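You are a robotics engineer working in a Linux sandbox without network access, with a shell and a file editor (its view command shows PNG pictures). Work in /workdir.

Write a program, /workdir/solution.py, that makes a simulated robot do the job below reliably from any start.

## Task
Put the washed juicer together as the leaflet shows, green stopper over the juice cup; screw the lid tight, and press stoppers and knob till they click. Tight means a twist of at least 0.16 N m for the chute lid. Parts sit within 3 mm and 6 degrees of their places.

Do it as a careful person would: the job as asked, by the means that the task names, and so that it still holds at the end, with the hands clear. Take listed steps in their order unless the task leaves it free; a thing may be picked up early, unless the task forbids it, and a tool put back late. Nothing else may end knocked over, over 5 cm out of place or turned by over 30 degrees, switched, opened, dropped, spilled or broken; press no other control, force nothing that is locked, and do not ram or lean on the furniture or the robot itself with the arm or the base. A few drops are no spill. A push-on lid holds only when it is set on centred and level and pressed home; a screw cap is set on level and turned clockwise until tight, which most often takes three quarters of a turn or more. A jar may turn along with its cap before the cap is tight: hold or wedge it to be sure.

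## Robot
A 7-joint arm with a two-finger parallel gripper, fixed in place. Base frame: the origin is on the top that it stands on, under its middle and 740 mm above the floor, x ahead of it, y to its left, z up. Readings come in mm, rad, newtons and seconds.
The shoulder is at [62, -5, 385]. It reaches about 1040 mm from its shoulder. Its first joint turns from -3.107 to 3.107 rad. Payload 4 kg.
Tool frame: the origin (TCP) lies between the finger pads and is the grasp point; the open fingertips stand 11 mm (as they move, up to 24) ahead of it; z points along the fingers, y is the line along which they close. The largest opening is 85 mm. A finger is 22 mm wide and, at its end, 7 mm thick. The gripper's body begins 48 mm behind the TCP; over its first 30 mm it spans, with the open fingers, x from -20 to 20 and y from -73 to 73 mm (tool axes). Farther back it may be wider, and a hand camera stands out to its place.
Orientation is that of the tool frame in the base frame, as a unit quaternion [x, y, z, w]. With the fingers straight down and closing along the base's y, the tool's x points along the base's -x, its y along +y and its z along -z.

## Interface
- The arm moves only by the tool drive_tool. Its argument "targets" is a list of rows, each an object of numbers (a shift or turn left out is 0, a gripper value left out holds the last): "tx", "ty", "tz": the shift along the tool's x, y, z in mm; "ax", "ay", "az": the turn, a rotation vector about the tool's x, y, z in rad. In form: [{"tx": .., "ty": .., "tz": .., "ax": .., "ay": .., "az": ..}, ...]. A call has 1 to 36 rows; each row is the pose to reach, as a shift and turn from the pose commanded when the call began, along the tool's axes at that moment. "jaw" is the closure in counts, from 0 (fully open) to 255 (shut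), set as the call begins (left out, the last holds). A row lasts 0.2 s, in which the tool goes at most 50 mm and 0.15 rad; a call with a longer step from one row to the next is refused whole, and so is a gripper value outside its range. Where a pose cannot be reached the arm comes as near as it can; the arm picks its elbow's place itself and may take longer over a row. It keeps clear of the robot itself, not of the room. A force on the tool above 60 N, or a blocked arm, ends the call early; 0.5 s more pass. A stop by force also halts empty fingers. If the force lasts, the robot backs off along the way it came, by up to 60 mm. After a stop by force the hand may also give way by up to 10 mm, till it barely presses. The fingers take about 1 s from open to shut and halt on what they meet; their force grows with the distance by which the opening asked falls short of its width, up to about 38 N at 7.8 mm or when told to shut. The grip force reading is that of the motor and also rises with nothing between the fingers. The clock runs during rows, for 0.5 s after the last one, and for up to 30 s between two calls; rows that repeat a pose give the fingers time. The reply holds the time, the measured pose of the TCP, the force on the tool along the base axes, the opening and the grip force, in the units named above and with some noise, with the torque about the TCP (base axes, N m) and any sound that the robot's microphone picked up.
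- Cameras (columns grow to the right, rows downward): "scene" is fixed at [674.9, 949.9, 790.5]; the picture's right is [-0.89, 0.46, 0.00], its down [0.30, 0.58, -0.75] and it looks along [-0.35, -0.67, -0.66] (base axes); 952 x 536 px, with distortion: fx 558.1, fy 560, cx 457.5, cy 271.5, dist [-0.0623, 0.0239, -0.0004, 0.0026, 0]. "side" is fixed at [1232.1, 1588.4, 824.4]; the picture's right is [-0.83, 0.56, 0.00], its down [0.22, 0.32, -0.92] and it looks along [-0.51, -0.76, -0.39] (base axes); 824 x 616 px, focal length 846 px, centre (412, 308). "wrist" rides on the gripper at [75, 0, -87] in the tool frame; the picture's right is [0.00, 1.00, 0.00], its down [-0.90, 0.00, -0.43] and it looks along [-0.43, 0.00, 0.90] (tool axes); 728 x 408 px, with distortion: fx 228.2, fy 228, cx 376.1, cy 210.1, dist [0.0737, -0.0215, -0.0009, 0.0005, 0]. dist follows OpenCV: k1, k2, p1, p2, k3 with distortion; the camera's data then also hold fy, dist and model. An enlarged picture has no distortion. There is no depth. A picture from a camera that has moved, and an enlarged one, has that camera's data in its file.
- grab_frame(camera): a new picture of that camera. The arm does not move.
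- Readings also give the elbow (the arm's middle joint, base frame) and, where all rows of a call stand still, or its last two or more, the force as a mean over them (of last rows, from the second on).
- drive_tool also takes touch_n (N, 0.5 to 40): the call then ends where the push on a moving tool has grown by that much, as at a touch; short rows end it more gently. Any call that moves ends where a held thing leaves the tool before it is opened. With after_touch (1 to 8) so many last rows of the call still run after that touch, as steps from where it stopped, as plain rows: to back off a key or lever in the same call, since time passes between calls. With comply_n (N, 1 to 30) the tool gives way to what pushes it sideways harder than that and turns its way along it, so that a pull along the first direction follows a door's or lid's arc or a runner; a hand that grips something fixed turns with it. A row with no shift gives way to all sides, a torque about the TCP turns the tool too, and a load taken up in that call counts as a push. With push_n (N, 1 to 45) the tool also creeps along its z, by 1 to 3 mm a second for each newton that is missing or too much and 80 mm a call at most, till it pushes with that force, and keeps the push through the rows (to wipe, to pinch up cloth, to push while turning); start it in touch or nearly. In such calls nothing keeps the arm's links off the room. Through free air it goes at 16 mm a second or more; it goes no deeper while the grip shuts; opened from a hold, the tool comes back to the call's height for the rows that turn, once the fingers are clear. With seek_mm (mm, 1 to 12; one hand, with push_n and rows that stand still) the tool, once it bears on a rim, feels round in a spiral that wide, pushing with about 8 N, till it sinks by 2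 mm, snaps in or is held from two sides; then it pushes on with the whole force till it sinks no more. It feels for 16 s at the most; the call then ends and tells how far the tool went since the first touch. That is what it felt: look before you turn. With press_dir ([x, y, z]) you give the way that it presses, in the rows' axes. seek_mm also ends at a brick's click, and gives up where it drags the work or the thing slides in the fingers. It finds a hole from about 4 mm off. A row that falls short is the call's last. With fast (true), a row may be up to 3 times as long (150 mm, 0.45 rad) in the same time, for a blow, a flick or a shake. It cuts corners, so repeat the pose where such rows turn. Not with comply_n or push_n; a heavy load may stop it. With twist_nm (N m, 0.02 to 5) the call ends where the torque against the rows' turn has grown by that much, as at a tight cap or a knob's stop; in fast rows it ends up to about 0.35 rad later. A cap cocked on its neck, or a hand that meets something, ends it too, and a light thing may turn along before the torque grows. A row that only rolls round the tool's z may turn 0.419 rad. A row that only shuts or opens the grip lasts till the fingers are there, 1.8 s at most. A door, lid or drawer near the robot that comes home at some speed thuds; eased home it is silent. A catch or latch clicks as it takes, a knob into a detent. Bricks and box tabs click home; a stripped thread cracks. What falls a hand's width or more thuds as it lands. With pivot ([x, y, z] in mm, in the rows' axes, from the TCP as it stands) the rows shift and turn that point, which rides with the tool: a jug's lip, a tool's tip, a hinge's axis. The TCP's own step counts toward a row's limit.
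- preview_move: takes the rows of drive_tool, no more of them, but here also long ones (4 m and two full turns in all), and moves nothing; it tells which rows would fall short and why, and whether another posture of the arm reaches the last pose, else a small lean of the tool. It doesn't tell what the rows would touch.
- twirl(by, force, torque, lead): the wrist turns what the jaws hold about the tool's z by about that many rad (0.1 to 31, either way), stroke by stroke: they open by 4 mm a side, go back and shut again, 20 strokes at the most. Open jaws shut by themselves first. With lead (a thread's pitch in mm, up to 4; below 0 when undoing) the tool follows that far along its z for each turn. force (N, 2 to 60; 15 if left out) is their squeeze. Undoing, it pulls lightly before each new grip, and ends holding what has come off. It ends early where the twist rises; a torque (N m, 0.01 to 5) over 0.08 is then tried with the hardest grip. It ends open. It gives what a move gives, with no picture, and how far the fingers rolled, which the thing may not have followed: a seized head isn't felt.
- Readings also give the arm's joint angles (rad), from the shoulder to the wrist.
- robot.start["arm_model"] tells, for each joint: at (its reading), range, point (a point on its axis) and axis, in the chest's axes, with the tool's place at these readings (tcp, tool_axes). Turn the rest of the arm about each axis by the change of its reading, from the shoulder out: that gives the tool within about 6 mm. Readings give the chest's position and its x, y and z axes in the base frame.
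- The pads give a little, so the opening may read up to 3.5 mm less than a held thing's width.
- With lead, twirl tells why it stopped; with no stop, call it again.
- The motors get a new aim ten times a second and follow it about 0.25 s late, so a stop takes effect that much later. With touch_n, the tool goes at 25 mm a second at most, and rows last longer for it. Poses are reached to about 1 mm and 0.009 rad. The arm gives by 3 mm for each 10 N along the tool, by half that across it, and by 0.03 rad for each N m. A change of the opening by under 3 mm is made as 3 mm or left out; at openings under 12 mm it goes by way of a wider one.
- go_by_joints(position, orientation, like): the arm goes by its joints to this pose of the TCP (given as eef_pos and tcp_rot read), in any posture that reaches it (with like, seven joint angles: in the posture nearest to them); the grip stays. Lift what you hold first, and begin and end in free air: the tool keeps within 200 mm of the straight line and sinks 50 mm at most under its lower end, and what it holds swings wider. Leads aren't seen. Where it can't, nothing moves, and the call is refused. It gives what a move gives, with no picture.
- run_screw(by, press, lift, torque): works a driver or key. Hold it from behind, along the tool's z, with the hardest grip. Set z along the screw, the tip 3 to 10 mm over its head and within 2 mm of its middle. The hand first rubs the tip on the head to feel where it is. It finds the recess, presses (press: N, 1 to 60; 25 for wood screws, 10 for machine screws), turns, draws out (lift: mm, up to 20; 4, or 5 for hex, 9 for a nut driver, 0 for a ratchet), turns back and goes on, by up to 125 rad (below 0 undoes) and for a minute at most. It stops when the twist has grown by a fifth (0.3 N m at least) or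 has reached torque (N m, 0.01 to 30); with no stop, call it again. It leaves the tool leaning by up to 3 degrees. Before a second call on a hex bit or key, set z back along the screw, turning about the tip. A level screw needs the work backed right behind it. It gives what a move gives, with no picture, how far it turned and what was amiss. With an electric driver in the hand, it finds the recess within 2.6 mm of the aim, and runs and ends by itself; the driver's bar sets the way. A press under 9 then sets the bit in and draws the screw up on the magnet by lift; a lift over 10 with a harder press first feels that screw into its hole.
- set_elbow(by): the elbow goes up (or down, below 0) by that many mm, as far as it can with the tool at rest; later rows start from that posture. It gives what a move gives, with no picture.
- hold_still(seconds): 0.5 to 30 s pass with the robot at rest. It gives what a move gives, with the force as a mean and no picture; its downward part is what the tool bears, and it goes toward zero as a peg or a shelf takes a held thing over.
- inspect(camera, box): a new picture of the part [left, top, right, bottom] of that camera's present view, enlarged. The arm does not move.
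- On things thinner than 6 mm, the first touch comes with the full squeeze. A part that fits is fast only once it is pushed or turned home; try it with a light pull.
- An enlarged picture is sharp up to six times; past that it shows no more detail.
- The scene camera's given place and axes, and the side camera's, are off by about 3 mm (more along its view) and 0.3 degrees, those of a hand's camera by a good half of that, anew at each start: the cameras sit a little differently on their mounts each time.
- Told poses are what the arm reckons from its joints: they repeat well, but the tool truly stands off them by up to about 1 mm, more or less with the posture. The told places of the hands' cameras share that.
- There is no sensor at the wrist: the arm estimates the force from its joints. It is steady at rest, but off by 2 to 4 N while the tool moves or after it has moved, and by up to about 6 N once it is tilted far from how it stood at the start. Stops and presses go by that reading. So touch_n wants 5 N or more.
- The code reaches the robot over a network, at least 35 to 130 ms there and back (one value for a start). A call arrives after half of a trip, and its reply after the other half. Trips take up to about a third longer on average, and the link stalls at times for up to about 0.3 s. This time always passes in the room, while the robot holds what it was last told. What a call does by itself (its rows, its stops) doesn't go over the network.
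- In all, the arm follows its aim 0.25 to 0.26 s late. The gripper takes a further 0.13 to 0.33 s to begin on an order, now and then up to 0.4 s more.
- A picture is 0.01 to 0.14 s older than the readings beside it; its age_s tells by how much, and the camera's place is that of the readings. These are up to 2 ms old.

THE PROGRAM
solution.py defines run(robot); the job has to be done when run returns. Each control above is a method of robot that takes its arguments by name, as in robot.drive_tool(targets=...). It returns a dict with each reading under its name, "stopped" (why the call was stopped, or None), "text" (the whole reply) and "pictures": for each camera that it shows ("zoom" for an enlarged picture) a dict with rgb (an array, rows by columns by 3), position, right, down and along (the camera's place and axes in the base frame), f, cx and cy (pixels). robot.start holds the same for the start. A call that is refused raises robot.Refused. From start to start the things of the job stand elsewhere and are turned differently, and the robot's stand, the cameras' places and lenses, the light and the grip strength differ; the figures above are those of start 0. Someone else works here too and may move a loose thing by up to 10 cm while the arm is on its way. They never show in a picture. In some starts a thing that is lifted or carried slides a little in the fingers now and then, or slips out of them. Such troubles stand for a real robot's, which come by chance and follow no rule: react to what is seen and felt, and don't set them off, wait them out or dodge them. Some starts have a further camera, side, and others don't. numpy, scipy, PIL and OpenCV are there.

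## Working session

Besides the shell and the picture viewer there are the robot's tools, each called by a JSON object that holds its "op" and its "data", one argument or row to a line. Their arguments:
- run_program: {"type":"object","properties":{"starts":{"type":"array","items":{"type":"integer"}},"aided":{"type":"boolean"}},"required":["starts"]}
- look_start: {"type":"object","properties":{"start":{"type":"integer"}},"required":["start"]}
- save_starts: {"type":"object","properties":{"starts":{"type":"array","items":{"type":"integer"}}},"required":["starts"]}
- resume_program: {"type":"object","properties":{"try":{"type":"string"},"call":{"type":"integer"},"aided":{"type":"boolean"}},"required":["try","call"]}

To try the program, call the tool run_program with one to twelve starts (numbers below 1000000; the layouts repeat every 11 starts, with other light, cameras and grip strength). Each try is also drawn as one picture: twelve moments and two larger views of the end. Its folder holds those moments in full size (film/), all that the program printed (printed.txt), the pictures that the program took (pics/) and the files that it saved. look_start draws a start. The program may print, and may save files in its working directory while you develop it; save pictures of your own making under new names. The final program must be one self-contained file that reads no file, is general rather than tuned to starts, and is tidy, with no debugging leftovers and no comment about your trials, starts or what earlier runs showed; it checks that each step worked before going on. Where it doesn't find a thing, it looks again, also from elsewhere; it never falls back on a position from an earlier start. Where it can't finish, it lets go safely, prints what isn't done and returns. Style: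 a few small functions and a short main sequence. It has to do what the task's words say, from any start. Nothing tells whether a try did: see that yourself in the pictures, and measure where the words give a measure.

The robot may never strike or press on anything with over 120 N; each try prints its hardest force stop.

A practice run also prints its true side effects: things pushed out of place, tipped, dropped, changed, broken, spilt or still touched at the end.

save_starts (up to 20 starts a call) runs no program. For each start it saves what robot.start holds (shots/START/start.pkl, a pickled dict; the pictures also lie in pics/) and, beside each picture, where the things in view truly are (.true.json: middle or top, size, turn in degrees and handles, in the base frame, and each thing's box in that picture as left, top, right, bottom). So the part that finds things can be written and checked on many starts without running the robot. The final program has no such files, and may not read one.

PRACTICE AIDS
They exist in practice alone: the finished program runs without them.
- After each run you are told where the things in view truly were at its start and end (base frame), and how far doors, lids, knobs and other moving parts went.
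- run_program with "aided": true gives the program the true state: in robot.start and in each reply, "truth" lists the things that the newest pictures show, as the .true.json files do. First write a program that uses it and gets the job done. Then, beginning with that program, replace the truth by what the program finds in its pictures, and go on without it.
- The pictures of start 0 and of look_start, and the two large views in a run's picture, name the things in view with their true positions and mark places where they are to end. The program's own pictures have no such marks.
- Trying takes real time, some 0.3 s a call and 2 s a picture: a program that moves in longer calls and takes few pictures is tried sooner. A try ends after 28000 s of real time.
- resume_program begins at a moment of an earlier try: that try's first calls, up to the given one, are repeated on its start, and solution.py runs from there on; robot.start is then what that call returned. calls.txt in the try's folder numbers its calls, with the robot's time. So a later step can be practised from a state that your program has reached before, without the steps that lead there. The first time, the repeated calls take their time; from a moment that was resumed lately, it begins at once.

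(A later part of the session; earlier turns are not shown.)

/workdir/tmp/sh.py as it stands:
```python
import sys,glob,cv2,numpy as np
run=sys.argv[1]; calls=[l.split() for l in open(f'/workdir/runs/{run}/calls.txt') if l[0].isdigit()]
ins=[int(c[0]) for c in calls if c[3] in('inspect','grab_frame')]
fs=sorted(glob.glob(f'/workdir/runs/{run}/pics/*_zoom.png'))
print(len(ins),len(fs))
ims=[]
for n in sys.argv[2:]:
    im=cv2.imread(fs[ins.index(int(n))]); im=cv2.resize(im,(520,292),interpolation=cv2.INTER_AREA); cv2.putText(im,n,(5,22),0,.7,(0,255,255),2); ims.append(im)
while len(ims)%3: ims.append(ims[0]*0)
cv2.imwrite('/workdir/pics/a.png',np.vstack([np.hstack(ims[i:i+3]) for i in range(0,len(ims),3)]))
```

{"op": "run_program", "data": {
  "starts": [132,133,134,135,136,137,138,139,140,141,142],
  "aided": false
}}

```text
start 132: the program ran to its end; ended at 1229 s after 552 calls; force stops 0; side effects: none; picture: runs/034_start132/film.png
truly, at the start (base frame, mm): clear juice cup middle [421.0, 72.0, 55.0], turned -2.0 degrees; black pulp cup middle [520.0, -215.0, 55.0], turned 103.0 degrees; green froth sieve middle [525.0, 506.0, 27.0], turned 40.0 degrees; juicer drum middle [198.0, -204.0, 40.0], turned -97.0 degrees; orange shaft seal middle [491.0, 4.0, 22.0], turned -166.0 degrees; grey wiper frame middle [412.0, -236.0, 45.0], turned 8.0 degrees; mesh strainer middle [452.0, -70.0, 52.0], turned 101.0 degrees; brown auger middle [523.0, 290.0, 48.0], turned -133.0 degrees; red hopper middle [218.0, 476.0, 32.0], turned -143.0 degrees; black pusher middle [391.0, 594.0, 19.0], turned -161.0 degrees; mesh brush middle [442.0, 492.0, 61.0], turned 90.0 degrees; green juice stopper middle [378.0, -128.0, 21.0], turned 99.0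 degrees; yellow pulp stopper middle [425.0, 136.0, 21.0], turned -162.0 degrees; chute lid middle [237.0, 327.0, 68.0], turned 90.0 degrees; speed knob middle [552.0, -45.0, 13.0], turned 96.0 degrees; juicer motor base middle [302.0, 97.0, 88.0], turned 90.0 degrees
truly, at the end (base frame, mm): clear juice cup middle [302.0, 196.0, 63.0], turned 133.0 degrees; black pulp cup middle [302.0, -3.0, 63.0], turned 88.0 degrees; green froth sieve middle [302.0, 196.0, 100.0], turned 160.0 degrees; juicer drum middle [302.0, 97.0, 155.0], turned 90.0 degrees; orange shaft seal middle [302.0, 97.0, 137.0], turned 135.0 degrees; grey wiper frame middle [302.0, 97.0, 164.0], turned 25.0 degrees; mesh strainer middle [302.0, 97.0, 171.0], turned 148.0 degrees; brown auger middle [302.0, 97.0, 183.0], turned -178.0 degrees; red hopper middle [302.0, 97.0, 275.0], turned 171.0 degrees; black pusher middle [302.0, 96.0, 271.0], turned -52.0 degrees; mesh brush middle [247.0, -25.0, 69.0], turned 90.0 degrees; green juice stopper middle [301.0, 178.0, 163.0], turned 79.0 degrees; yellow pulp stopper middle [302.0, 16.0, 163.0], turned -105.0 degrees; chute lid middle [302.0, 97.0, 226.0], turned -104.0 degrees; speed knob middle [247.0, 219.0, 32.0], turned -16.0 degrees; juicer motor base middle [302.0, 97.0, 88.0], turned 90.0 degrees
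The juicer is put together.

start 133: the program ran to its end; ended at 1278 s after 571 calls; force stops 0; side effects: none; picture: runs/034_start133/film.png
truly, at the start (base frame, mm): clear juice cup middle [553.0, -313.0, 55.0], turned -45.0 degrees; black pulp cup middle [-226.0, -491.0, 29.0], turned -81.0 degrees; green froth sieve middle [758.0, -403.0, 23.0], turned -84.0 degrees; juicer drum middle [69.0, -238.0, 40.0], turned -83.0 degrees; orange shaft seal middle [339.0, -363.0, 22.0], turned 92.0 degrees; grey wiper frame middle [-96.0, -335.0, 45.0], turned 164.0 degrees; mesh strainer middle [4.0, -472.0, 52.0], turned -89.0 degrees; brown auger middle [448.0, -429.0, 48.0], turned 30.0 degrees; red hopper middle [710.0, -157.0, 32.0], turned -86.0 degrees; black pusher middle [538.0, -435.0, 59.0], turned -176.0 degrees; mesh brush middle [692.0, -392.0, 61.0], turned 0.0 degrees; green juice stopper middle [284.0, -452.0, 21.0], turned 152.0 degrees; yellow pulp stopper middle [165.0, -450.0, 21.0], turned 19.0 degrees; chute lid middle [536.0, -135.0, 68.0], turned -113.0 degrees; speed knob middle [89.0, -386.0, 22.0], turned -46.0 degrees; juicer motor base middle [297.0, -252.0, 88.0], turned 0.0 degrees
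truly, at the end (base frame, mm): clear juice cup middle [397.0, -252.0, 63.0], turned -119.0 degrees; black pulp cup middle [197.0, -251.0, 63.0], turned 123.0 degrees; green froth sieve middle [397.0, -250.0, 100.0], turned 143.0 degrees; juicer drum middle [297.0, -252.0, 155.0], turned 1.0 degrees; orange shaft seal middle [297.0, -252.0, 137.0], turned 49.0 degrees; grey wiper frame middle [299.0, -252.0, 164.0], turned -1.0 degrees; mesh strainer middle [297.0, -252.0, 171.0], turned -179.0 degrees; brown auger middle [297.0, -251.0, 183.0], turned 120.0 degrees; red hopper middle [298.0, -251.0, 275.0], turned -85.0 degrees; black pusher middle [297.0, -251.0, 271.0], turned -175.0 degrees; mesh brush middle [176.0, -197.0, 69.0], turned 90.0 degrees; green juice stopper middle [378.0, -251.0, 163.0], turned 41.0 degrees; yellow pulp stopper middle [216.0, -252.0, 163.0], turned -157.0 degrees; chute lid middle [297.0, -252.0, 226.0], turned 126.0 degrees; speed knob middle [419.0, -197.0, 32.0], turned 29.0 degrees; juicer motor base middle [297.0, -252.0, 88.0], turned 0.0 degrees
The juicer is put together.

start 134: the program ran to its end; ended at 1648 s after 735 calls; force stops 0; side effects: juicer strainer on the floor; picture: runs/034_start134/film.png
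truly, at the start (base frame, mm): clear juice cup middle [518.0, 507.0, 55.0], turned -142.0 degrees; black pulp cup middle [430.0, -280.0, 55.0], turned -74.0 degrees; green froth sieve middle [366.0, 617.0, 21.0], turned -113.0 degrees; juicer drum middle [198.0, -188.0, 40.0], turned 100.0 degrees; orange shaft seal middle [482.0, 231.0, 22.0], turned -128.0 degrees; grey wiper frame middle [365.0, -142.0, 45.0], turned -178.0 degrees; mesh strainer middle [519.0, -82.0, 52.0], turned 36.0 degrees; brown auger middle [463.0, 351.0, 48.0], turned 5.0 degrees; red hopper middle [189.0, 514.0, 32.0], turned 84.0 degrees; black pusher middle [401.0, 499.0, 59.0], turned 92.0 degrees; mesh brush middle [442.0, 542.0, 61.0], turned 90.0 degrees; green juice stopper middle [335.0, -226.0, 21.0], turned 37.0 degrees; yellow pulp stopper middle [452.0, 184.0, 21.0], turned -177.0 degrees; chute lid middle [237.0, 377.0, 68.0], turned 90.0 degrees; speed knob middle [513.0, 43.0, 22.0], turned -56.0 degrees; juicer motor base middle [302.0, 147.0, 88.0], turned 90.0 degrees
truly, at the end (base frame, mm): clear juice cup middle [302.0, 246.0, 63.0], turned -37.0 degrees; black pulp cup middle [302.0, 47.0, 63.0], turned -89.0 degrees; green froth sieve middle [301.0, 245.0, 100.0], turned 97.0 degrees; juicer drum middle [302.0, 146.0, 155.0], turned 90.0 degrees; orange shaft seal middle [303.0, 146.0, 137.0], turned -144.0 degrees; grey wiper frame middle [303.0, 145.0, 164.0], turned 108.0 degrees; mesh strainer middle [2248.0, -451.0, -701.0], turned -17.0 degrees; brown auger middle [302.0, 146.0, 183.0], turned 140.0 degrees; red hopper middle [302.0, 145.0, 275.0], turned -167.0 degrees; black pusher middle [302.0, 145.0, 271.0], turned -175.0 degrees; mesh brush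 middle [247.0, 24.0, 69.0], turned 107.0 degrees; green juice stopper middle [302.0, 227.0, 163.0], turned 117.0 degrees; yellow pulp stopper middle [301.0, 65.0, 163.0], turned -73.0 degrees; chute lid middle [302.0, 146.0, 226.0], turned 16.0 degrees; speed knob middle [247.0, 269.0, 32.0], turned 48.0 degrees; juicer motor base middle [302.0, 147.0, 88.0], turned 90.0 degrees
yellow stopper: it has not clicked
strainer: it slipped out of the fingers
strainer: it is not where I last saw it
auger: it slid in the fingers
The juicer is put together.

start 135: the program ran to its end; ended at 1281 s after 569 calls; force stops 0; side effects: none; picture: runs/034_start135/film.png
truly, at the start (base frame, mm): clear juice cup middle [481.0, 438.0, 55.0], turned 176.0 degrees; black pulp cup middle [528.0, -193.0, 55.0], turned -46.0 degrees; green froth sieve middle [512.0, 715.0, 21.0], turned -102.0 degrees; juicer drum middle [292.0, -53.0, 40.0], turned 90.0 degrees; orange shaft seal middle [480.0, 250.0, 22.0], turned -15.0 degrees; grey wiper frame middle [427.0, -53.0, 45.0], turned 90.0 degrees; mesh strainer middle [542.0, -32.0, 52.0], turned -2.0 degrees; brown auger middle [504.0, 565.0, 48.0], turned -76.0 degrees; red hopper middle [287.0, 622.0, 32.0], turned 90.0 degrees; black pusher middle [396.0, 633.0, 59.0], turned 4.0 degrees; mesh brush middle [492.0, 642.0, 61.0], turned 90.0 degrees; green juice stopper middle [590.0, 54.0, 13.0], turned 4.0 degrees; yellow pulp stopper middle [482.0, 371.0, 21.0], turned -165.0 degrees; chute lid middle [257.0, 497.0, 68.0], turned 7.0 degrees; speed knob middle [448.0, 43.0, 22.0], turned 173.0 degrees; juicer motor base middle [352.0, 247.0, 88.0], turned 90.0 degrees
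truly, at the end (base frame, mm): clear juice cup middle [352.0, 346.0, 63.0], turned -79.0 degrees; black pulp cup middle [352.0, 147.0, 63.0], turned 119.0 degrees; green froth sieve middle [351.0, 346.0, 100.0], turned -53.0 degrees; juicer drum middle [351.0, 246.0, 155.0], turned 90.0 degrees; orange shaft seal middle [352.0, 247.0, 137.0], turned -32.0 degrees; grey wiper frame middle [352.0, 246.0, 164.0], turned -29.0 degrees; mesh strainer middle [351.0, 246.0, 171.0], turned -105.0 degrees; brown auger middle [352.0, 247.0, 183.0], turned -76.0 degrees; red hopper middle [351.0, 246.0, 275.0], turned -105.0 degrees; black pusher middle [351.0, 246.0, 271.0], turned -11.0 degrees; mesh brush middle [297.0, 124.0, 69.0], turned 165.0 degrees; green juice stopper middle [352.0, 327.0, 163.0], turned 94.0 degrees; yellow pulp stopper middle [351.0, 165.0, 163.0], turned -49.0 degrees; chute lid middle [351.0, 246.0, 226.0], turned -53.0 degrees; speed knob middle [297.0, 369.0, 32.0], turned -98.0 degrees; juicer motor base middle [352.0, 247.0, 88.0], turned 90.0 degrees
The juicer is put together.

start 136: the program ran to its end; ended at 1278 s after 570 calls; force stops 0; side effects: none; picture: runs/034_start136/film.png
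truly, at the start (base frame, mm): clear juice cup middle [575.0, 73.0, 55.0], turned 66.0 degrees; black pulp cup middle [219.0, -510.0, 55.0], turned -56.0 degrees; green froth sieve middle [727.0, 224.0, 25.0], turned 56.0 degrees; juicer drum middle [57.0, -272.0, 40.0], turned -133.0 degrees; orange shaft seal middle [656.0, -118.0, 11.0], turned 45.0 degrees; grey wiper frame middle [100.0, -417.0, 45.0], turned -130.0 degrees; mesh strainer middle [225.0, -358.0, 52.0], turned 62.0 degrees; brown auger middle [598.0, -47.0, 48.0], turned 148.0 degrees; red hopper middle [602.0, 240.0, 32.0], turned 132.0 degrees; black pusher middle [655.0, 8.0, 59.0], turned -154.0 degrees; mesh brush middle [731.0, 106.0, 61.0], turned 45.0 degrees; green juice stopper middle [312.0, -377.0, 21.0], turned 175.0 degrees; yellow pulp stopper middle [354.0, -253.0, 21.0], turned -110.0 degrees; chute lid middle [477.0, 158.0, 68.0], turned 133.0 degrees; speed knob middle [503.0, -225.0, 22.0], turned 11.0 degrees; juicer motor base middle [353.0, -74.0, 88.0], turned 45.0 degrees
truly, at the end (base frame, mm): clear juice cup middle [424.0, -3.0, 63.0], turned 171.0 degrees; black pulp cup middle [283.0, -145.0, 63.0], turned -70.0 degrees; green froth sieve middle [425.0, -3.0, 100.0], turned -133.0 degrees; juicer drum middle [354.0, -74.0, 155.0], turned 45.0 degrees; orange shaft seal middle [353.0, -74.0, 137.0], turned -31.0 degrees; grey wiper frame middle [355.0, -74.0, 164.0], turned -117.0 degrees; mesh strainer middle [354.0, -74.0, 171.0], turned 1.0 degrees; brown auger middle [353.0, -73.0, 183.0], turned 28.0 degrees; red hopper middle [355.0, -73.0, 275.0], turned -106.0 degrees; black pusher middle [355.0, -73.0, 271.0], turned 177.0 degrees; mesh brush middle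 [228.0, -121.0, 69.0], turned 72.0 degrees; green juice stopper middle [412.0, -17.0, 163.0], turned 49.0 degrees; yellow pulp stopper middle [296.0, -131.0, 163.0], turned -148.0 degrees; chute lid middle [354.0, -74.0, 226.0], turned 57.0 degrees; speed knob middle [400.0, 51.0, 32.0], turned 115.0 degrees; juicer motor base middle [353.0, -74.0, 88.0], turned 45.0 degrees
juice cup: the lid had moved
The juicer is put together.

start 137: the program ran to its end; ended at 1190 s after 536 calls; force stops 0; side effects: none; picture: runs/034_start137/film.png
truly, at the start (base frame, mm): clear juice cup middle [556.0, 463.0, 55.0], turned 54.0 degrees; black pulp cup middle [396.0, -100.0, 55.0], turned -104.0 degrees; green froth sieve middle [434.0, 519.0, 27.0], turned -165.0 degrees; juicer drum middle [276.0, -167.0, 40.0], turned 99.0 degrees; orange shaft seal middle [462.0, 313.0, 22.0], turned 159.0 degrees; grey wiper frame middle [422.0, -241.0, 45.0], turned -87.0 degrees; mesh strainer middle [546.0, 146.0, 52.0], turned -170.0 degrees; brown auger middle [575.0, 338.0, 48.0], turned 43.0 degrees; red hopper middle [287.0, 522.0, 32.0], turned 90.0 degrees; black pusher middle [469.0, 645.0, 19.0], turned 24.0 degrees; mesh brush middle [492.0, 542.0, 61.0], turned 90.0 degrees; green juice stopper middle [549.0, -162.0, 21.0], turned 139.0 degrees; yellow pulp stopper middle [483.0, 218.0, 21.0], turned -142.0 degrees; chute lid middle [287.0, 377.0, 68.0], turned 90.0 degrees; speed knob middle [475.0, -147.0, 22.0], turned -135.0 degrees; juicer motor base middle [352.0, 147.0, 88.0], turned 90.0 degrees
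truly, at the end (base frame, mm): clear juice cup middle [353.0, 247.0, 63.0], turned 70.0 degrees; black pulp cup middle [353.0, 47.0, 63.0], turned -119.0 degrees; green froth sieve middle [353.0, 247.0, 100.0], turned 90.0 degrees; juicer drum middle [352.0, 146.0, 155.0], turned 90.0 degrees; orange shaft seal middle [352.0, 147.0, 137.0], turned 8.0 degrees; grey wiper frame middle [352.0, 146.0, 164.0], turned 137.0 degrees; mesh strainer middle [352.0, 146.0, 171.0], turned 114.0 degrees; brown auger middle [352.0, 146.0, 183.0], turned 118.0 degrees; red hopper middle [352.0, 145.0, 275.0], turned 59.0 degrees; black pusher middle [352.0, 146.0, 271.0], turned 138.0 degrees; mesh brush middle [298.0, 24.0, 69.0], turned -90.0 degrees; green juice stopper middle [351.0, 227.0, 163.0], turned 124.0 degrees; yellow pulp stopper middle [352.0, 65.0, 163.0], turned -98.0 degrees; chute lid middle [352.0, 146.0, 226.0], turned -3.0 degrees; speed knob middle [297.0, 269.0, 32.0], turned -119.0 degrees; juicer motor base middle [352.0, 147.0, 88.0], turned 90.0 degrees
seal: the lid had moved
The juicer is put together.

start 138: the program ran to its end; ended at 1344 s after 607 calls; force stops 0; side effects: none; picture: runs/034_start138/film.png
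truly, at the start (base frame, mm): clear juice cup middle [894.0, 73.0, 55.0], turned 11.0 degrees; black pulp cup middle [104.0, -499.0, 29.0], turned 121.0 degrees; green froth sieve middle [818.0, 189.0, 22.0], turned -124.0 degrees; juicer drum middle [112.0, -249.0, 40.0], turned -111.0 degrees; orange shaft seal middle [670.0, -107.0, 22.0], turned -100.0 degrees; grey wiper frame middle [303.0, -271.0, 45.0], turned -46.0 degrees; mesh strainer middle [211.0, -374.0, 52.0], turned 52.0 degrees; brown auger middle [517.0, -176.0, 48.0], turned 156.0 degrees; red hopper middle [632.0, 277.0, 32.0], turned 95.0 degrees; black pusher middle [711.0, -47.0, 59.0], turned 55.0 degrees; mesh brush middle [802.0, 106.0, 61.0], turned 45.0 degrees; green juice stopper middle [581.0, -82.0, 21.0], turned 159.0 degrees; yellow pulp stopper middle [640.0, -128.0, 21.0], turned 103.0 degrees; chute lid middle [540.0, 134.0, 68.0], turned 45.0 degrees; speed knob middle [630.0, 47.0, 22.0], turned 142.0 degrees; juicer motor base middle [424.0, -74.0, 88.0], turned 45.0 degrees
truly, at the end (base frame, mm): clear juice cup middle [495.0, -4.0, 63.0], turned -94.0 degrees; black pulp cup middle [353.0, -145.0, 63.0], turned -68.0 degrees; green froth sieve middle [496.0, -4.0, 100.0], turned 12.0 degrees; juicer drum middle [423.0, -75.0, 155.0], turned 46.0 degrees; orange shaft seal middle [423.0, -75.0, 137.0], turned 109.0 degrees; grey wiper frame middle [423.0, -76.0, 164.0], turned -108.0 degrees; mesh strainer middle [424.0, -75.0, 171.0], turned 7.0 degrees; brown auger middle [424.0, -73.0, 183.0], turned -157.0 degrees; red hopper middle [424.0, -76.0, 275.0], turned 77.0 degrees; black pusher middle [424.0, -75.0, 271.0], turned -53.0 degrees; mesh brush middle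 [298.0, -122.0, 69.0], turned 135.0 degrees; green juice stopper middle [479.0, -17.0, 163.0], turned 128.0 degrees; chute lid middle [423.0, -75.0, 226.0], turned -75.0 degrees; speed knob middle [471.0, 51.0, 32.0], turned 82.0 degrees; juicer motor base middle [424.0, -74.0, 88.0], turned 45.0 degrees; blue prep board middle [459.0, -110.0, 12.0], turned 45.0 degrees
sieve: the sieve had moved
The juicer is put together.

start 139: the program ran to its end; ended at 1524 s after 666 calls; force stops 0; side effects: none; picture: runs/034_start139/film.png
truly, at the start (base frame, mm): clear juice cup middle [651.0, 78.0, 55.0], turned 113.0 degrees; black pulp cup middle [294.0, -513.0, 55.0], turned 112.0 degrees; green froth sieve middle [742.0, 154.0, 27.0], turned 177.0 degrees; juicer drum middle [180.0, -202.0, 40.0], turned 44.0 degrees; orange shaft seal middle [657.0, -190.0, 11.0], turned 46.0 degrees; grey wiper frame middle [302.0, -265.0, 45.0], turned -50.0 degrees; mesh strainer middle [327.0, -405.0, 52.0], turned -47.0 degrees; brown auger middle [688.0, -46.0, 48.0], turned -127.0 degrees; red hopper middle [626.0, 261.0, 32.0], turned 83.0 degrees; black pusher middle [776.0, 11.0, 59.0], turned 179.0 degrees; mesh brush middle [802.0, 106.0, 61.0], turned 45.0 degrees; green juice stopper middle [183.0, -423.0, 21.0], turned 131.0 degrees; yellow pulp stopper middle [467.0, -200.0, 21.0], turned 132.0 degrees; chute lid middle [540.0, 134.0, 68.0], turned 45.0 degrees; speed knob middle [539.0, -302.0, 15.0], turned 87.0 degrees; juicer motor base middle [424.0, -74.0, 88.0], turned 45.0 degrees
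truly, at the end (base frame, mm): clear juice cup middle [494.0, -4.0, 63.0], turned -143.0 degrees; black pulp cup middle [352.0, -145.0, 63.0], turned -98.0 degrees; green froth sieve middle [493.0, -4.0, 100.0], turned 162.0 degrees; juicer drum middle [423.0, -75.0, 155.0], turned 45.0 degrees; orange shaft seal middle [423.0, -75.0, 137.0], turned 152.0 degrees; grey wiper frame middle [423.0, -76.0, 164.0], turned 178.0 degrees; mesh strainer middle [423.0, -76.0, 171.0], turned -90.0 degrees; brown auger middle [423.0, -74.0, 183.0], turned -157.0 degrees; red hopper middle [422.0, -75.0, 275.0], turned 68.0 degrees; black pusher middle [422.0, -76.0, 271.0], turned 164.0 degrees; mesh brush middle [298.0, -121.0, 69.0], turned 135.0 degrees; green juice stopper middle [480.0, -18.0, 163.0], turned 86.0 degrees; yellow pulp stopper middle [365.0, -132.0, 163.0], turned -105.0 degrees; chute lid middle [423.0, -75.0, 226.0], turned 16.0 degrees; speed knob middle [471.0, 51.0, 32.0], turned -104.0 degrees; juicer motor base middle [424.0, -74.0, 88.0], turned 45.0 degrees
knob: it slid in the fingers
drum: the drum had moved
strainer: it slipped out of the fingers
strainer: it has moved
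The juicer is put together.

start 140: the program ran to its end; ended at 1406 s after 625 calls; force stops 0; side effects: none; picture: runs/034_start140/film.png
truly, at the start (base frame, mm): clear juice cup middle [615.0, 216.0, 55.0], turned -8.0 degrees; black pulp cup middle [578.0, -326.0, 29.0], turned 3.0 degrees; green froth sieve middle [588.0, 426.0, 27.0], turned -88.0 degrees; juicer drum middle [381.0, -204.0, 40.0], turned -168.0 degrees; orange shaft seal middle [570.0, 353.0, 22.0], turned -153.0 degrees; grey wiper frame middle [513.0, -51.0, 45.0], turned -175.0 degrees; mesh strainer middle [640.0, -84.0, 52.0], turned 53.0 degrees; brown auger middle [674.0, 328.0, 48.0], turned -82.0 degrees; red hopper middle [387.0, 572.0, 32.0], turned 90.0 degrees; black pusher middle [511.0, 451.0, 59.0], turned -29.0 degrees; mesh brush middle [592.0, 592.0, 61.0], turned 90.0 degrees; green juice stopper middle [680.0, 83.0, 21.0], turned 91.0 degrees; yellow pulp stopper middle [550.0, 510.0, 21.0], turned -121.0 degrees; chute lid middle [387.0, 427.0, 68.0], turned 90.0 degrees; speed knob middle [696.0, 24.0, 10.0], turned -10.0 degrees; leaflet middle [169.0, 560.0, 133.0], turned 100.0 degrees
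truly, at the end (base frame, mm): clear juice cup middle [453.0, 297.0, 63.0], turned 98.0 degrees; black pulp cup middle [453.0, 98.0, 63.0], turned -168.0 degrees; green froth sieve middle [452.0, 298.0, 100.0], turned -148.0 degrees; juicer drum middle [453.0, 197.0, 155.0], turned 92.0 degrees; orange shaft seal middle [452.0, 196.0, 137.0], turned 160.0 degrees; grey wiper frame middle [452.0, 197.0, 164.0], turned 112.0 degrees; mesh strainer middle [452.0, 197.0, 171.0], turned -65.0 degrees; brown auger middle [452.0, 197.0, 183.0], turned 159.0 degrees; red hopper middle [453.0, 198.0, 275.0], turned -60.0 degrees; black pusher middle [453.0, 197.0, 271.0], turned -119.0 degrees; mesh brush middle [397.0, 75.0, 69.0], turned 165.0 degrees; green juice stopper middle [450.0, 278.0, 163.0], turned 118.0 degrees; yellow pulp stopper middle [455.0, 116.0, 163.0], turned -114.0 degrees; chute lid middle [453.0, 197.0, 226.0], turned -73.0 degrees; speed knob middle [397.0, 319.0, 32.0], turned -25.0 degrees; juicer motor base middle [452.0, 197.0, 88.0], turned 90.0 degrees
green stopper: it has not clicked
wiper: the fingers closed to 0.0 mm
The juicer is put together.

start 141: the program ran to its end; ended at 1377 s after 673 calls; force stops 0; side effects: none; picture: runs/034_start141/film.png
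truly, at the start (base frame, mm): clear juice cup middle [569.0, 305.0, 55.0], turned 179.0 degrees; black pulp cup middle [408.0, -236.0, 55.0], turned -51.0 degrees; green froth sieve middle [400.0, 598.0, 27.0], turned 146.0 degrees; juicer drum middle [268.0, -138.0, 40.0], turned -90.0 degrees; orange shaft seal middle [561.0, 116.0, 22.0], turned 82.0 degrees; grey wiper frame middle [552.0, 18.0, 45.0], turned 134.0 degrees; mesh strainer middle [569.0, -275.0, 47.0], turned 26.0 degrees; brown auger middle [575.0, 635.0, 48.0], turned 159.0 degrees; red hopper middle [254.0, 580.0, 32.0], turned 58.0 degrees; black pusher middle [548.0, 476.0, 59.0], turned -35.0 degrees; mesh brush middle [492.0, 592.0, 61.0], turned 90.0 degrees; green juice stopper middle [533.0, -184.0, 21.0], turned -161.0 degrees; yellow pulp stopper middle [569.0, 365.0, 21.0], turned -110.0 degrees; chute lid middle [287.0, 427.0, 68.0], turned 90.0 degrees; speed knob middle [393.0, 491.0, 22.0], turned 134.0 degrees; juicer motor base middle [352.0, 197.0, 88.0], turned 90.0 degrees
truly, at the end (base frame, mm): clear juice cup middle [352.0, 296.0, 63.0], turned -136.0 degrees; black pulp cup middle [352.0, 96.0, 63.0], turned 39.0 degrees; green froth sieve middle [352.0, 296.0, 100.0], turned 26.0 degrees; juicer drum middle [353.0, 196.0, 155.0], turned 91.0 degrees; orange shaft seal middle [352.0, 196.0, 137.0], turned 128.0 degrees; grey wiper frame middle [353.0, 196.0, 164.0], turned -59.0 degrees; mesh strainer middle [353.0, 196.0, 171.0], turned -30.0 degrees; brown auger middle [352.0, 197.0, 183.0], turned -140.0 degrees; red hopper middle [353.0, 196.0, 275.0], turned 30.0 degrees; black pusher middle [353.0, 196.0, 271.0], turned -140.0 degrees; mesh brush middle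 [298.0, 75.0, 69.0], turned -180.0 degrees; green juice stopper middle [352.0, 277.0, 163.0], turned 116.0 degrees; yellow pulp stopper middle [354.0, 115.0, 163.0], turned -54.0 degrees; chute lid middle [353.0, 196.0, 226.0], turned 30.0 degrees; speed knob middle [297.0, 319.0, 32.0], turned 165.0 degrees; juicer motor base middle [352.0, 197.0, 88.0], turned 90.0 degrees
yellow stopper: it has not clicked
green stopper: it slipped out of the fingers
hopper: it does not go in
The juicer is put together.

start 142: the program ran to its end; ended at 1412 s after 625 calls; force stops 0; side effects: none; picture: runs/034_start142/film.png
truly, at the start (base frame, mm): clear juice cup middle [583.0, -154.0, 55.0], turned -44.0 degrees; black pulp cup middle [443.0, -292.0, 55.0], turned 124.0 degrees; green froth sieve middle [696.0, 177.0, 27.0], turned 96.0 degrees; juicer drum middle [98.0, -244.0, 40.0], turned 45.0 degrees; orange shaft seal middle [396.0, -382.0, 11.0], turned -135.0 degrees; grey wiper frame middle [125.0, -408.0, 45.0], turned -123.0 degrees; mesh strainer middle [256.0, -471.0, 52.0], turned 40.0 degrees; brown auger middle [601.0, -7.0, 48.0], turned -156.0 degrees; red hopper middle [566.0, 279.0, 32.0], turned 179.0 degrees; black pusher middle [862.0, 119.0, 19.0], turned -48.0 degrees; mesh brush middle [731.0, 106.0, 61.0], turned 45.0 degrees; green juice stopper middle [300.0, -343.0, 21.0], turned 57.0 degrees; yellow pulp stopper middle [697.0, -4.0, 21.0], turned 167.0 degrees; chute lid middle [503.0, 84.0, 68.0], turned 134.0 degrees; speed knob middle [491.0, -245.0, 22.0], turned -88.0 degrees; juicer motor base middle [353.0, -74.0, 88.0], turned 45.0 degrees
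truly, at the end (base frame, mm): clear juice cup middle [423.0, -4.0, 63.0], turned 121.0 degrees; black pulp cup middle [282.0, -146.0, 63.0], turned 79.0 degrees; green froth sieve middle [423.0, -4.0, 100.0], turned 66.0 degrees; juicer drum middle [352.0, -74.0, 155.0], turned 44.0 degrees; orange shaft seal middle [353.0, -74.0, 137.0], turned -152.0 degrees; grey wiper frame middle [352.0, -75.0, 164.0], turned 163.0 degrees; mesh strainer middle [352.0, -74.0, 171.0], turned -49.0 degrees; brown auger middle [353.0, -74.0, 183.0], turned -170.0 degrees; red hopper middle [352.0, -74.0, 275.0], turned -62.0 degrees; black pusher middle [352.0, -74.0, 271.0], turned 131.0 degrees; mesh brush middle [228.0, -122.0, 69.0], turned 61.0 degrees; green juice stopper middle [410.0, -18.0, 163.0], turned 47.0 degrees; yellow pulp stopper middle [294.0, -131.0, 163.0], turned -109.0 degrees; chute lid middle [352.0, -74.0, 226.0], turned 59.0 degrees; speed knob middle [400.0, 51.0, 32.0], turned -43.0 degrees; juicer motor base middle [353.0, -74.0, 88.0], turned 45.0 degrees
knob: it slid in the fingers
knob: it slid in the fingers
The juicer is put together.
```

```bash
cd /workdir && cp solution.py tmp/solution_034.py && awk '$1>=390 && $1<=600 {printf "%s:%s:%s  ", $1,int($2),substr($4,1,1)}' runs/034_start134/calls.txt
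```

```text
390:824:i  391:826:d  392:830:d  393:830:i  394:831:i  395:833:d  396:834:d  397:838:d  398:840:d  399:841:d  400:844:d  401:844:i  402:847:d  403:847:i  404:857:d  405:857:i  406:861:d  407:861:i  408:871:d  409:871:i  410:871:i  411:873:d  412:876:d  413:877:d  414:878:d  415:879:d  416:880:d  417:881:i  418:882:d  419:884:d  420:885:d  421:888:d  422:888:i  423:892:d  424:892:i  425:896:d  426:896:i  427:898:d  428:898:i  429:901:d  430:901:i  431:903:d  432:903:i  433:905:d  434:905:i  435:907:d  436:907:i  437:910:d  438:910:i  439:912:d  440:912:i  441:914:d  442:914:i  443:915:d  444:916:i  445:919:d  446:921:d  447:921:i  448:952:d  449:952:i  450:954:d  451:954:i  452:956:d  453:956:i  454:959:d  455:959:i  456:961:d  457:961:i  458:962:d  459:962:i  460:966:d  461:967:d  462:967:i  463:969:d  464:969:i  465:1002:d  466:1002:i  467:1005:d  468:1006:i  469:1013:d  470:1013:i  471:1015:d  472:1015:i  473:1017:d  474:1017:i  475:1020:d  476:1020:i  477:1022:d  478:1022:i  479:1054:d  480:1054:i  481:1056:d  482:1057:i  483:1059:d  484:1059:i  485:1063:d  486:1064:d  487:1064:i  488:1066:d  489:1066:i  490:1069:d  491:1069:i  492:1100:d  493:1100:i  494:1103:d  495:1103:i  496:1105:d  497:1105:i  498:1108:d  499:1108:i  500:1110:d  501:1110:i  502:1112:d  503:1112:i  504:1115:d  505:1117:d  506:1117:i  507:1119:d  508:1119:i  509:1151:d  510:1154:d  511:1154:i  512:1158:d  513:1158:i  514:1162:d  515:1162:i  516:1165:d  517:1165:i  518:1167:d  519:1167:i  520:1169:d  521:1169:i  522:1171:d  523:1171:i  524:1173:d  525:1174:i  526:1175:d  527:1175:i  528:1177:d  529:1177:i  530:1180:d  531:1181:d  532:1182:i  533:1184:s  534:1186:d  535:1186:i  536:1188:d  537:1188:i  538:1219:d  539:1219:i  540:1221:d  541:1221:i  542:1223:d  543:1223:i  544:1225:d  545:1226:i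  546:1228:d  547:1228:i  548:1230:d  549:1230:i  550:1232:d  551:1232:i  552:1234:d  553:1234:i  554:1267:d  555:1267:i  556:1270:d  557:1270:i  558:1280:d  559:1280:i  560:1284:d  561:1284:i  562:1292:d  563:1293:d  564:1293:i  565:1293:i  566:1295:d  567:1298:d  568:1299:d  569:1300:d  570:1302:d  571:1302:i  572:1303:d  573:1306:d  574:1308:g  575:1311:g  576:1312:d  577:1312:i  578:1313:i  579:1314:d  580:1318:d  581:1320:d  582:1321:d  583:1322:d  584:1323:d  585:1324:d  586:1326:d  587:1327:d  588:1328:d  589:1329:d  590:1330:d  591:1331:d  592:1332:d  593:1334:d  594:1335:d  595:1336:d  596:1338:d  597:1339:d  598:1340:d  599:1341:d  600:1342:d  
```

View /workdir/runs/034_start134/film.png

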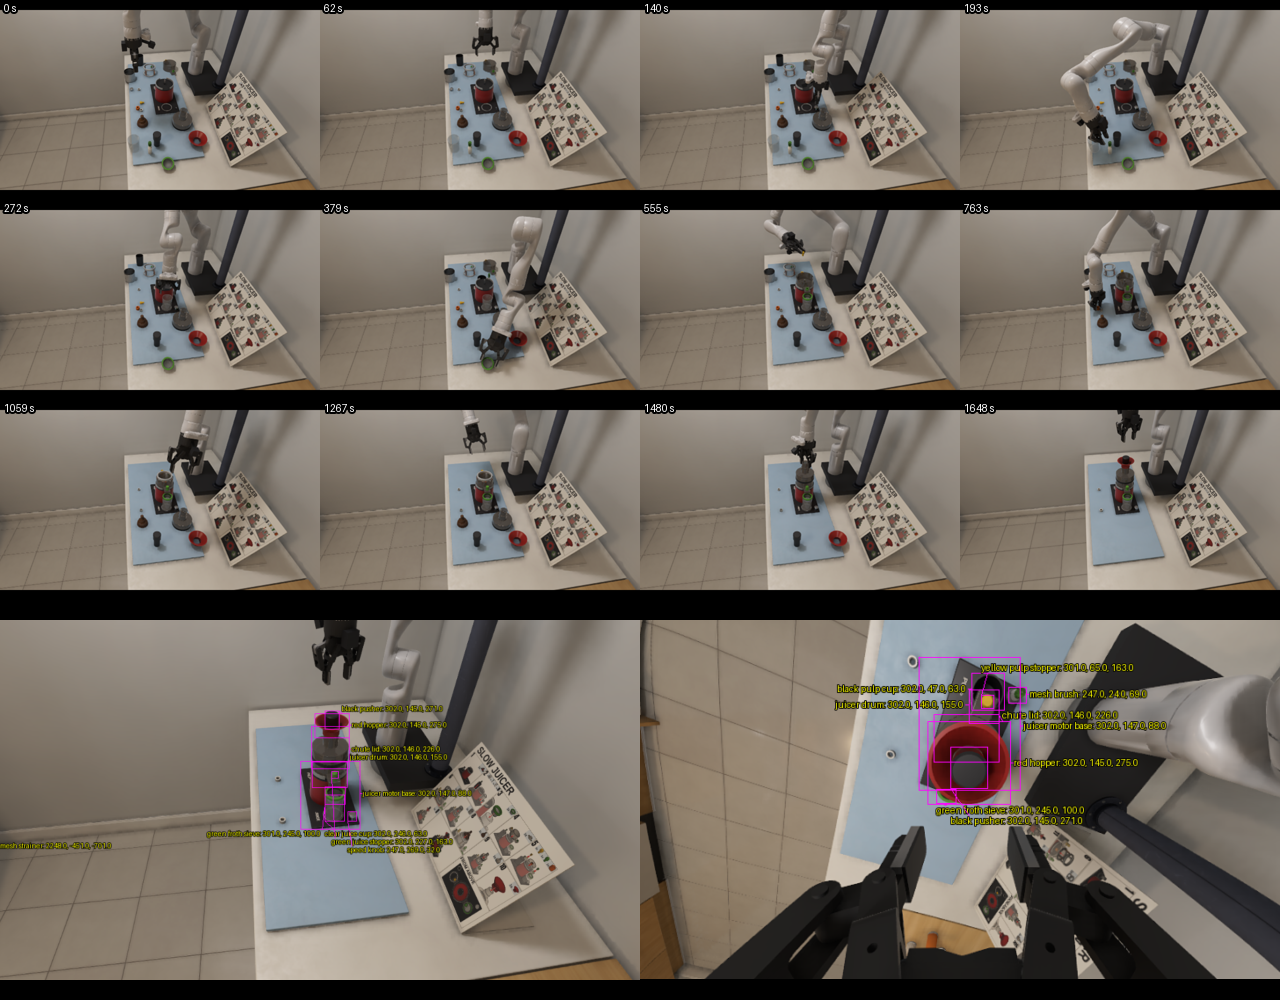

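View /workdir/runs/034_start138/film.png

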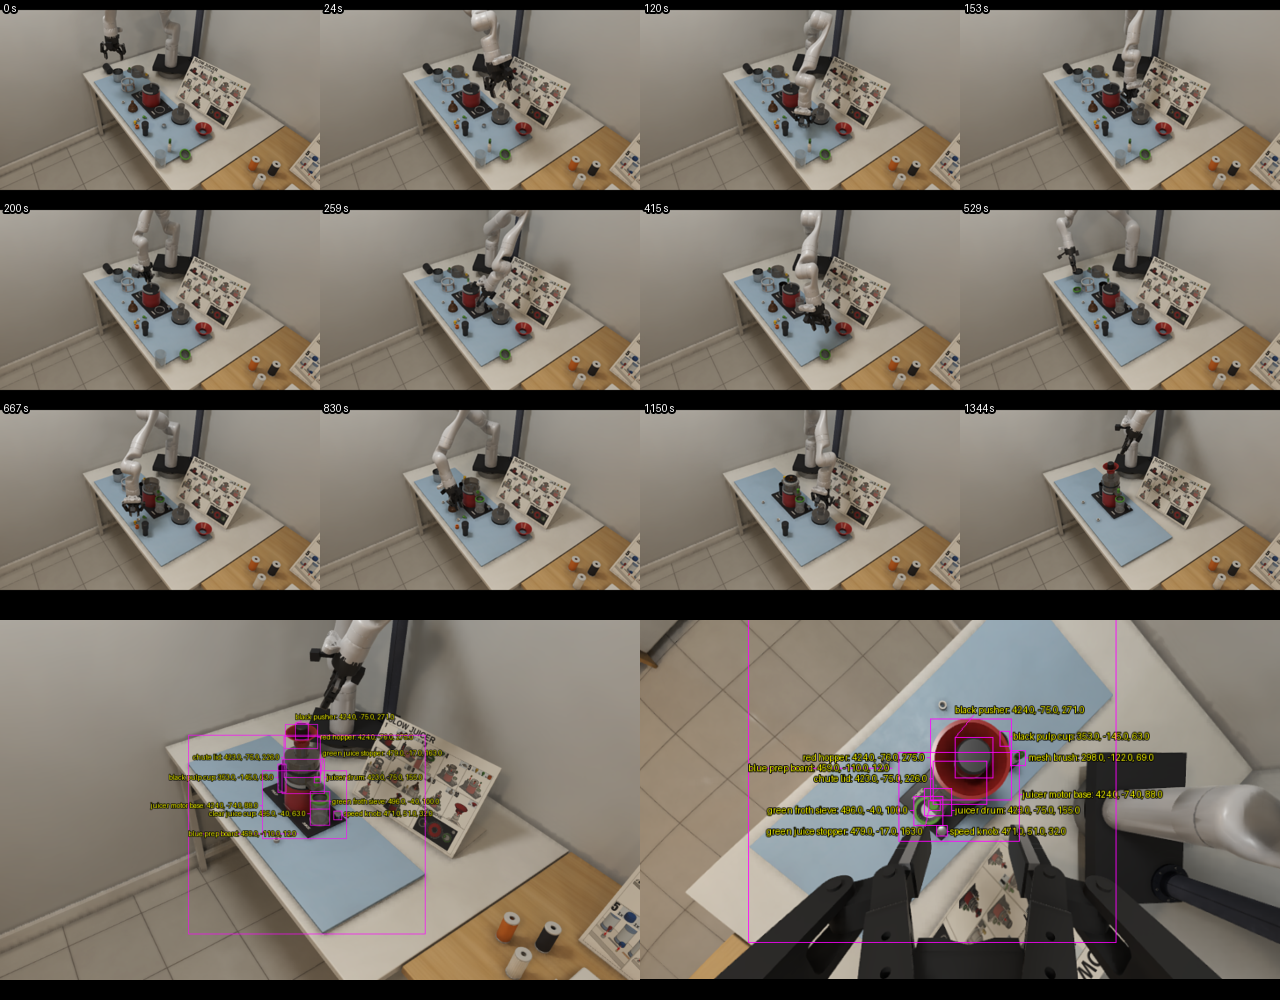

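```bash
cd /workdir && python3 tmp/sh.py 034_start134 402 417 422 424 511 513 555 557 559 && cp pics/a.png pics/b.png && n=$(grep inspect runs/034_start138/calls.txt | awk '{print $1}' | tail -24 | awk 'NR%2==0' | tr '\n' ' ') && python3 tmp/sh.py 034_start138 $n
```

```text
237 237Traceback (most recent call last):
  File "/workdir/tmp/sh.py", line 8, in <module>
    im=cv2.imread(fs[ins.index(int(n))]); im=cv2.resize(im,(520,292),interpolation=cv2.INTER_AREA); cv2.putText(im,n,(5,22),0,.7,(0,255,255),2); ims.append(im)
                     ~~~~~~~~~^^^^^^^^
ValueError: 402 is not in list
```

View /workdir/pics/b.png

```text
The path /workdir/pics/b.png does not exist. Please provide a valid path.
```

View /workdir/pics/a.png

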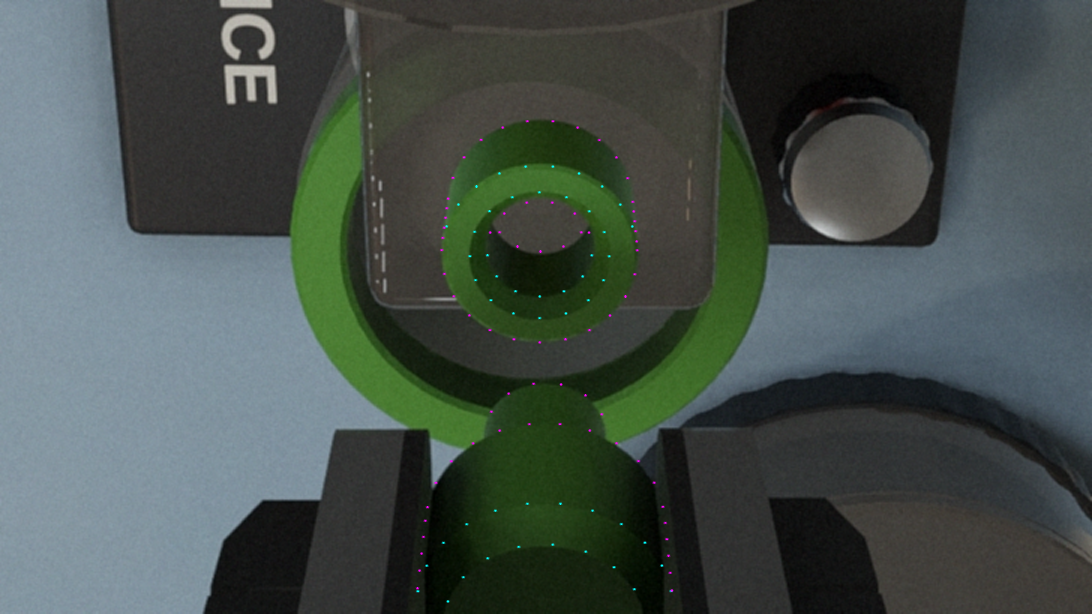

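```bash
cd /workdir && python3 tmp/sh.py 034_start134 405 417 422 466 468 511 555 557 559 && cp pics/a.png pics/b.png && n=$(grep inspect runs/034_start138/calls.txt | awk '{print $1}' | tail -24 | awk 'NR%2==0' | tr '\n' ' ') && python3 tmp/sh.py 034_start138 $n
```

```text
237 237
190 190
```

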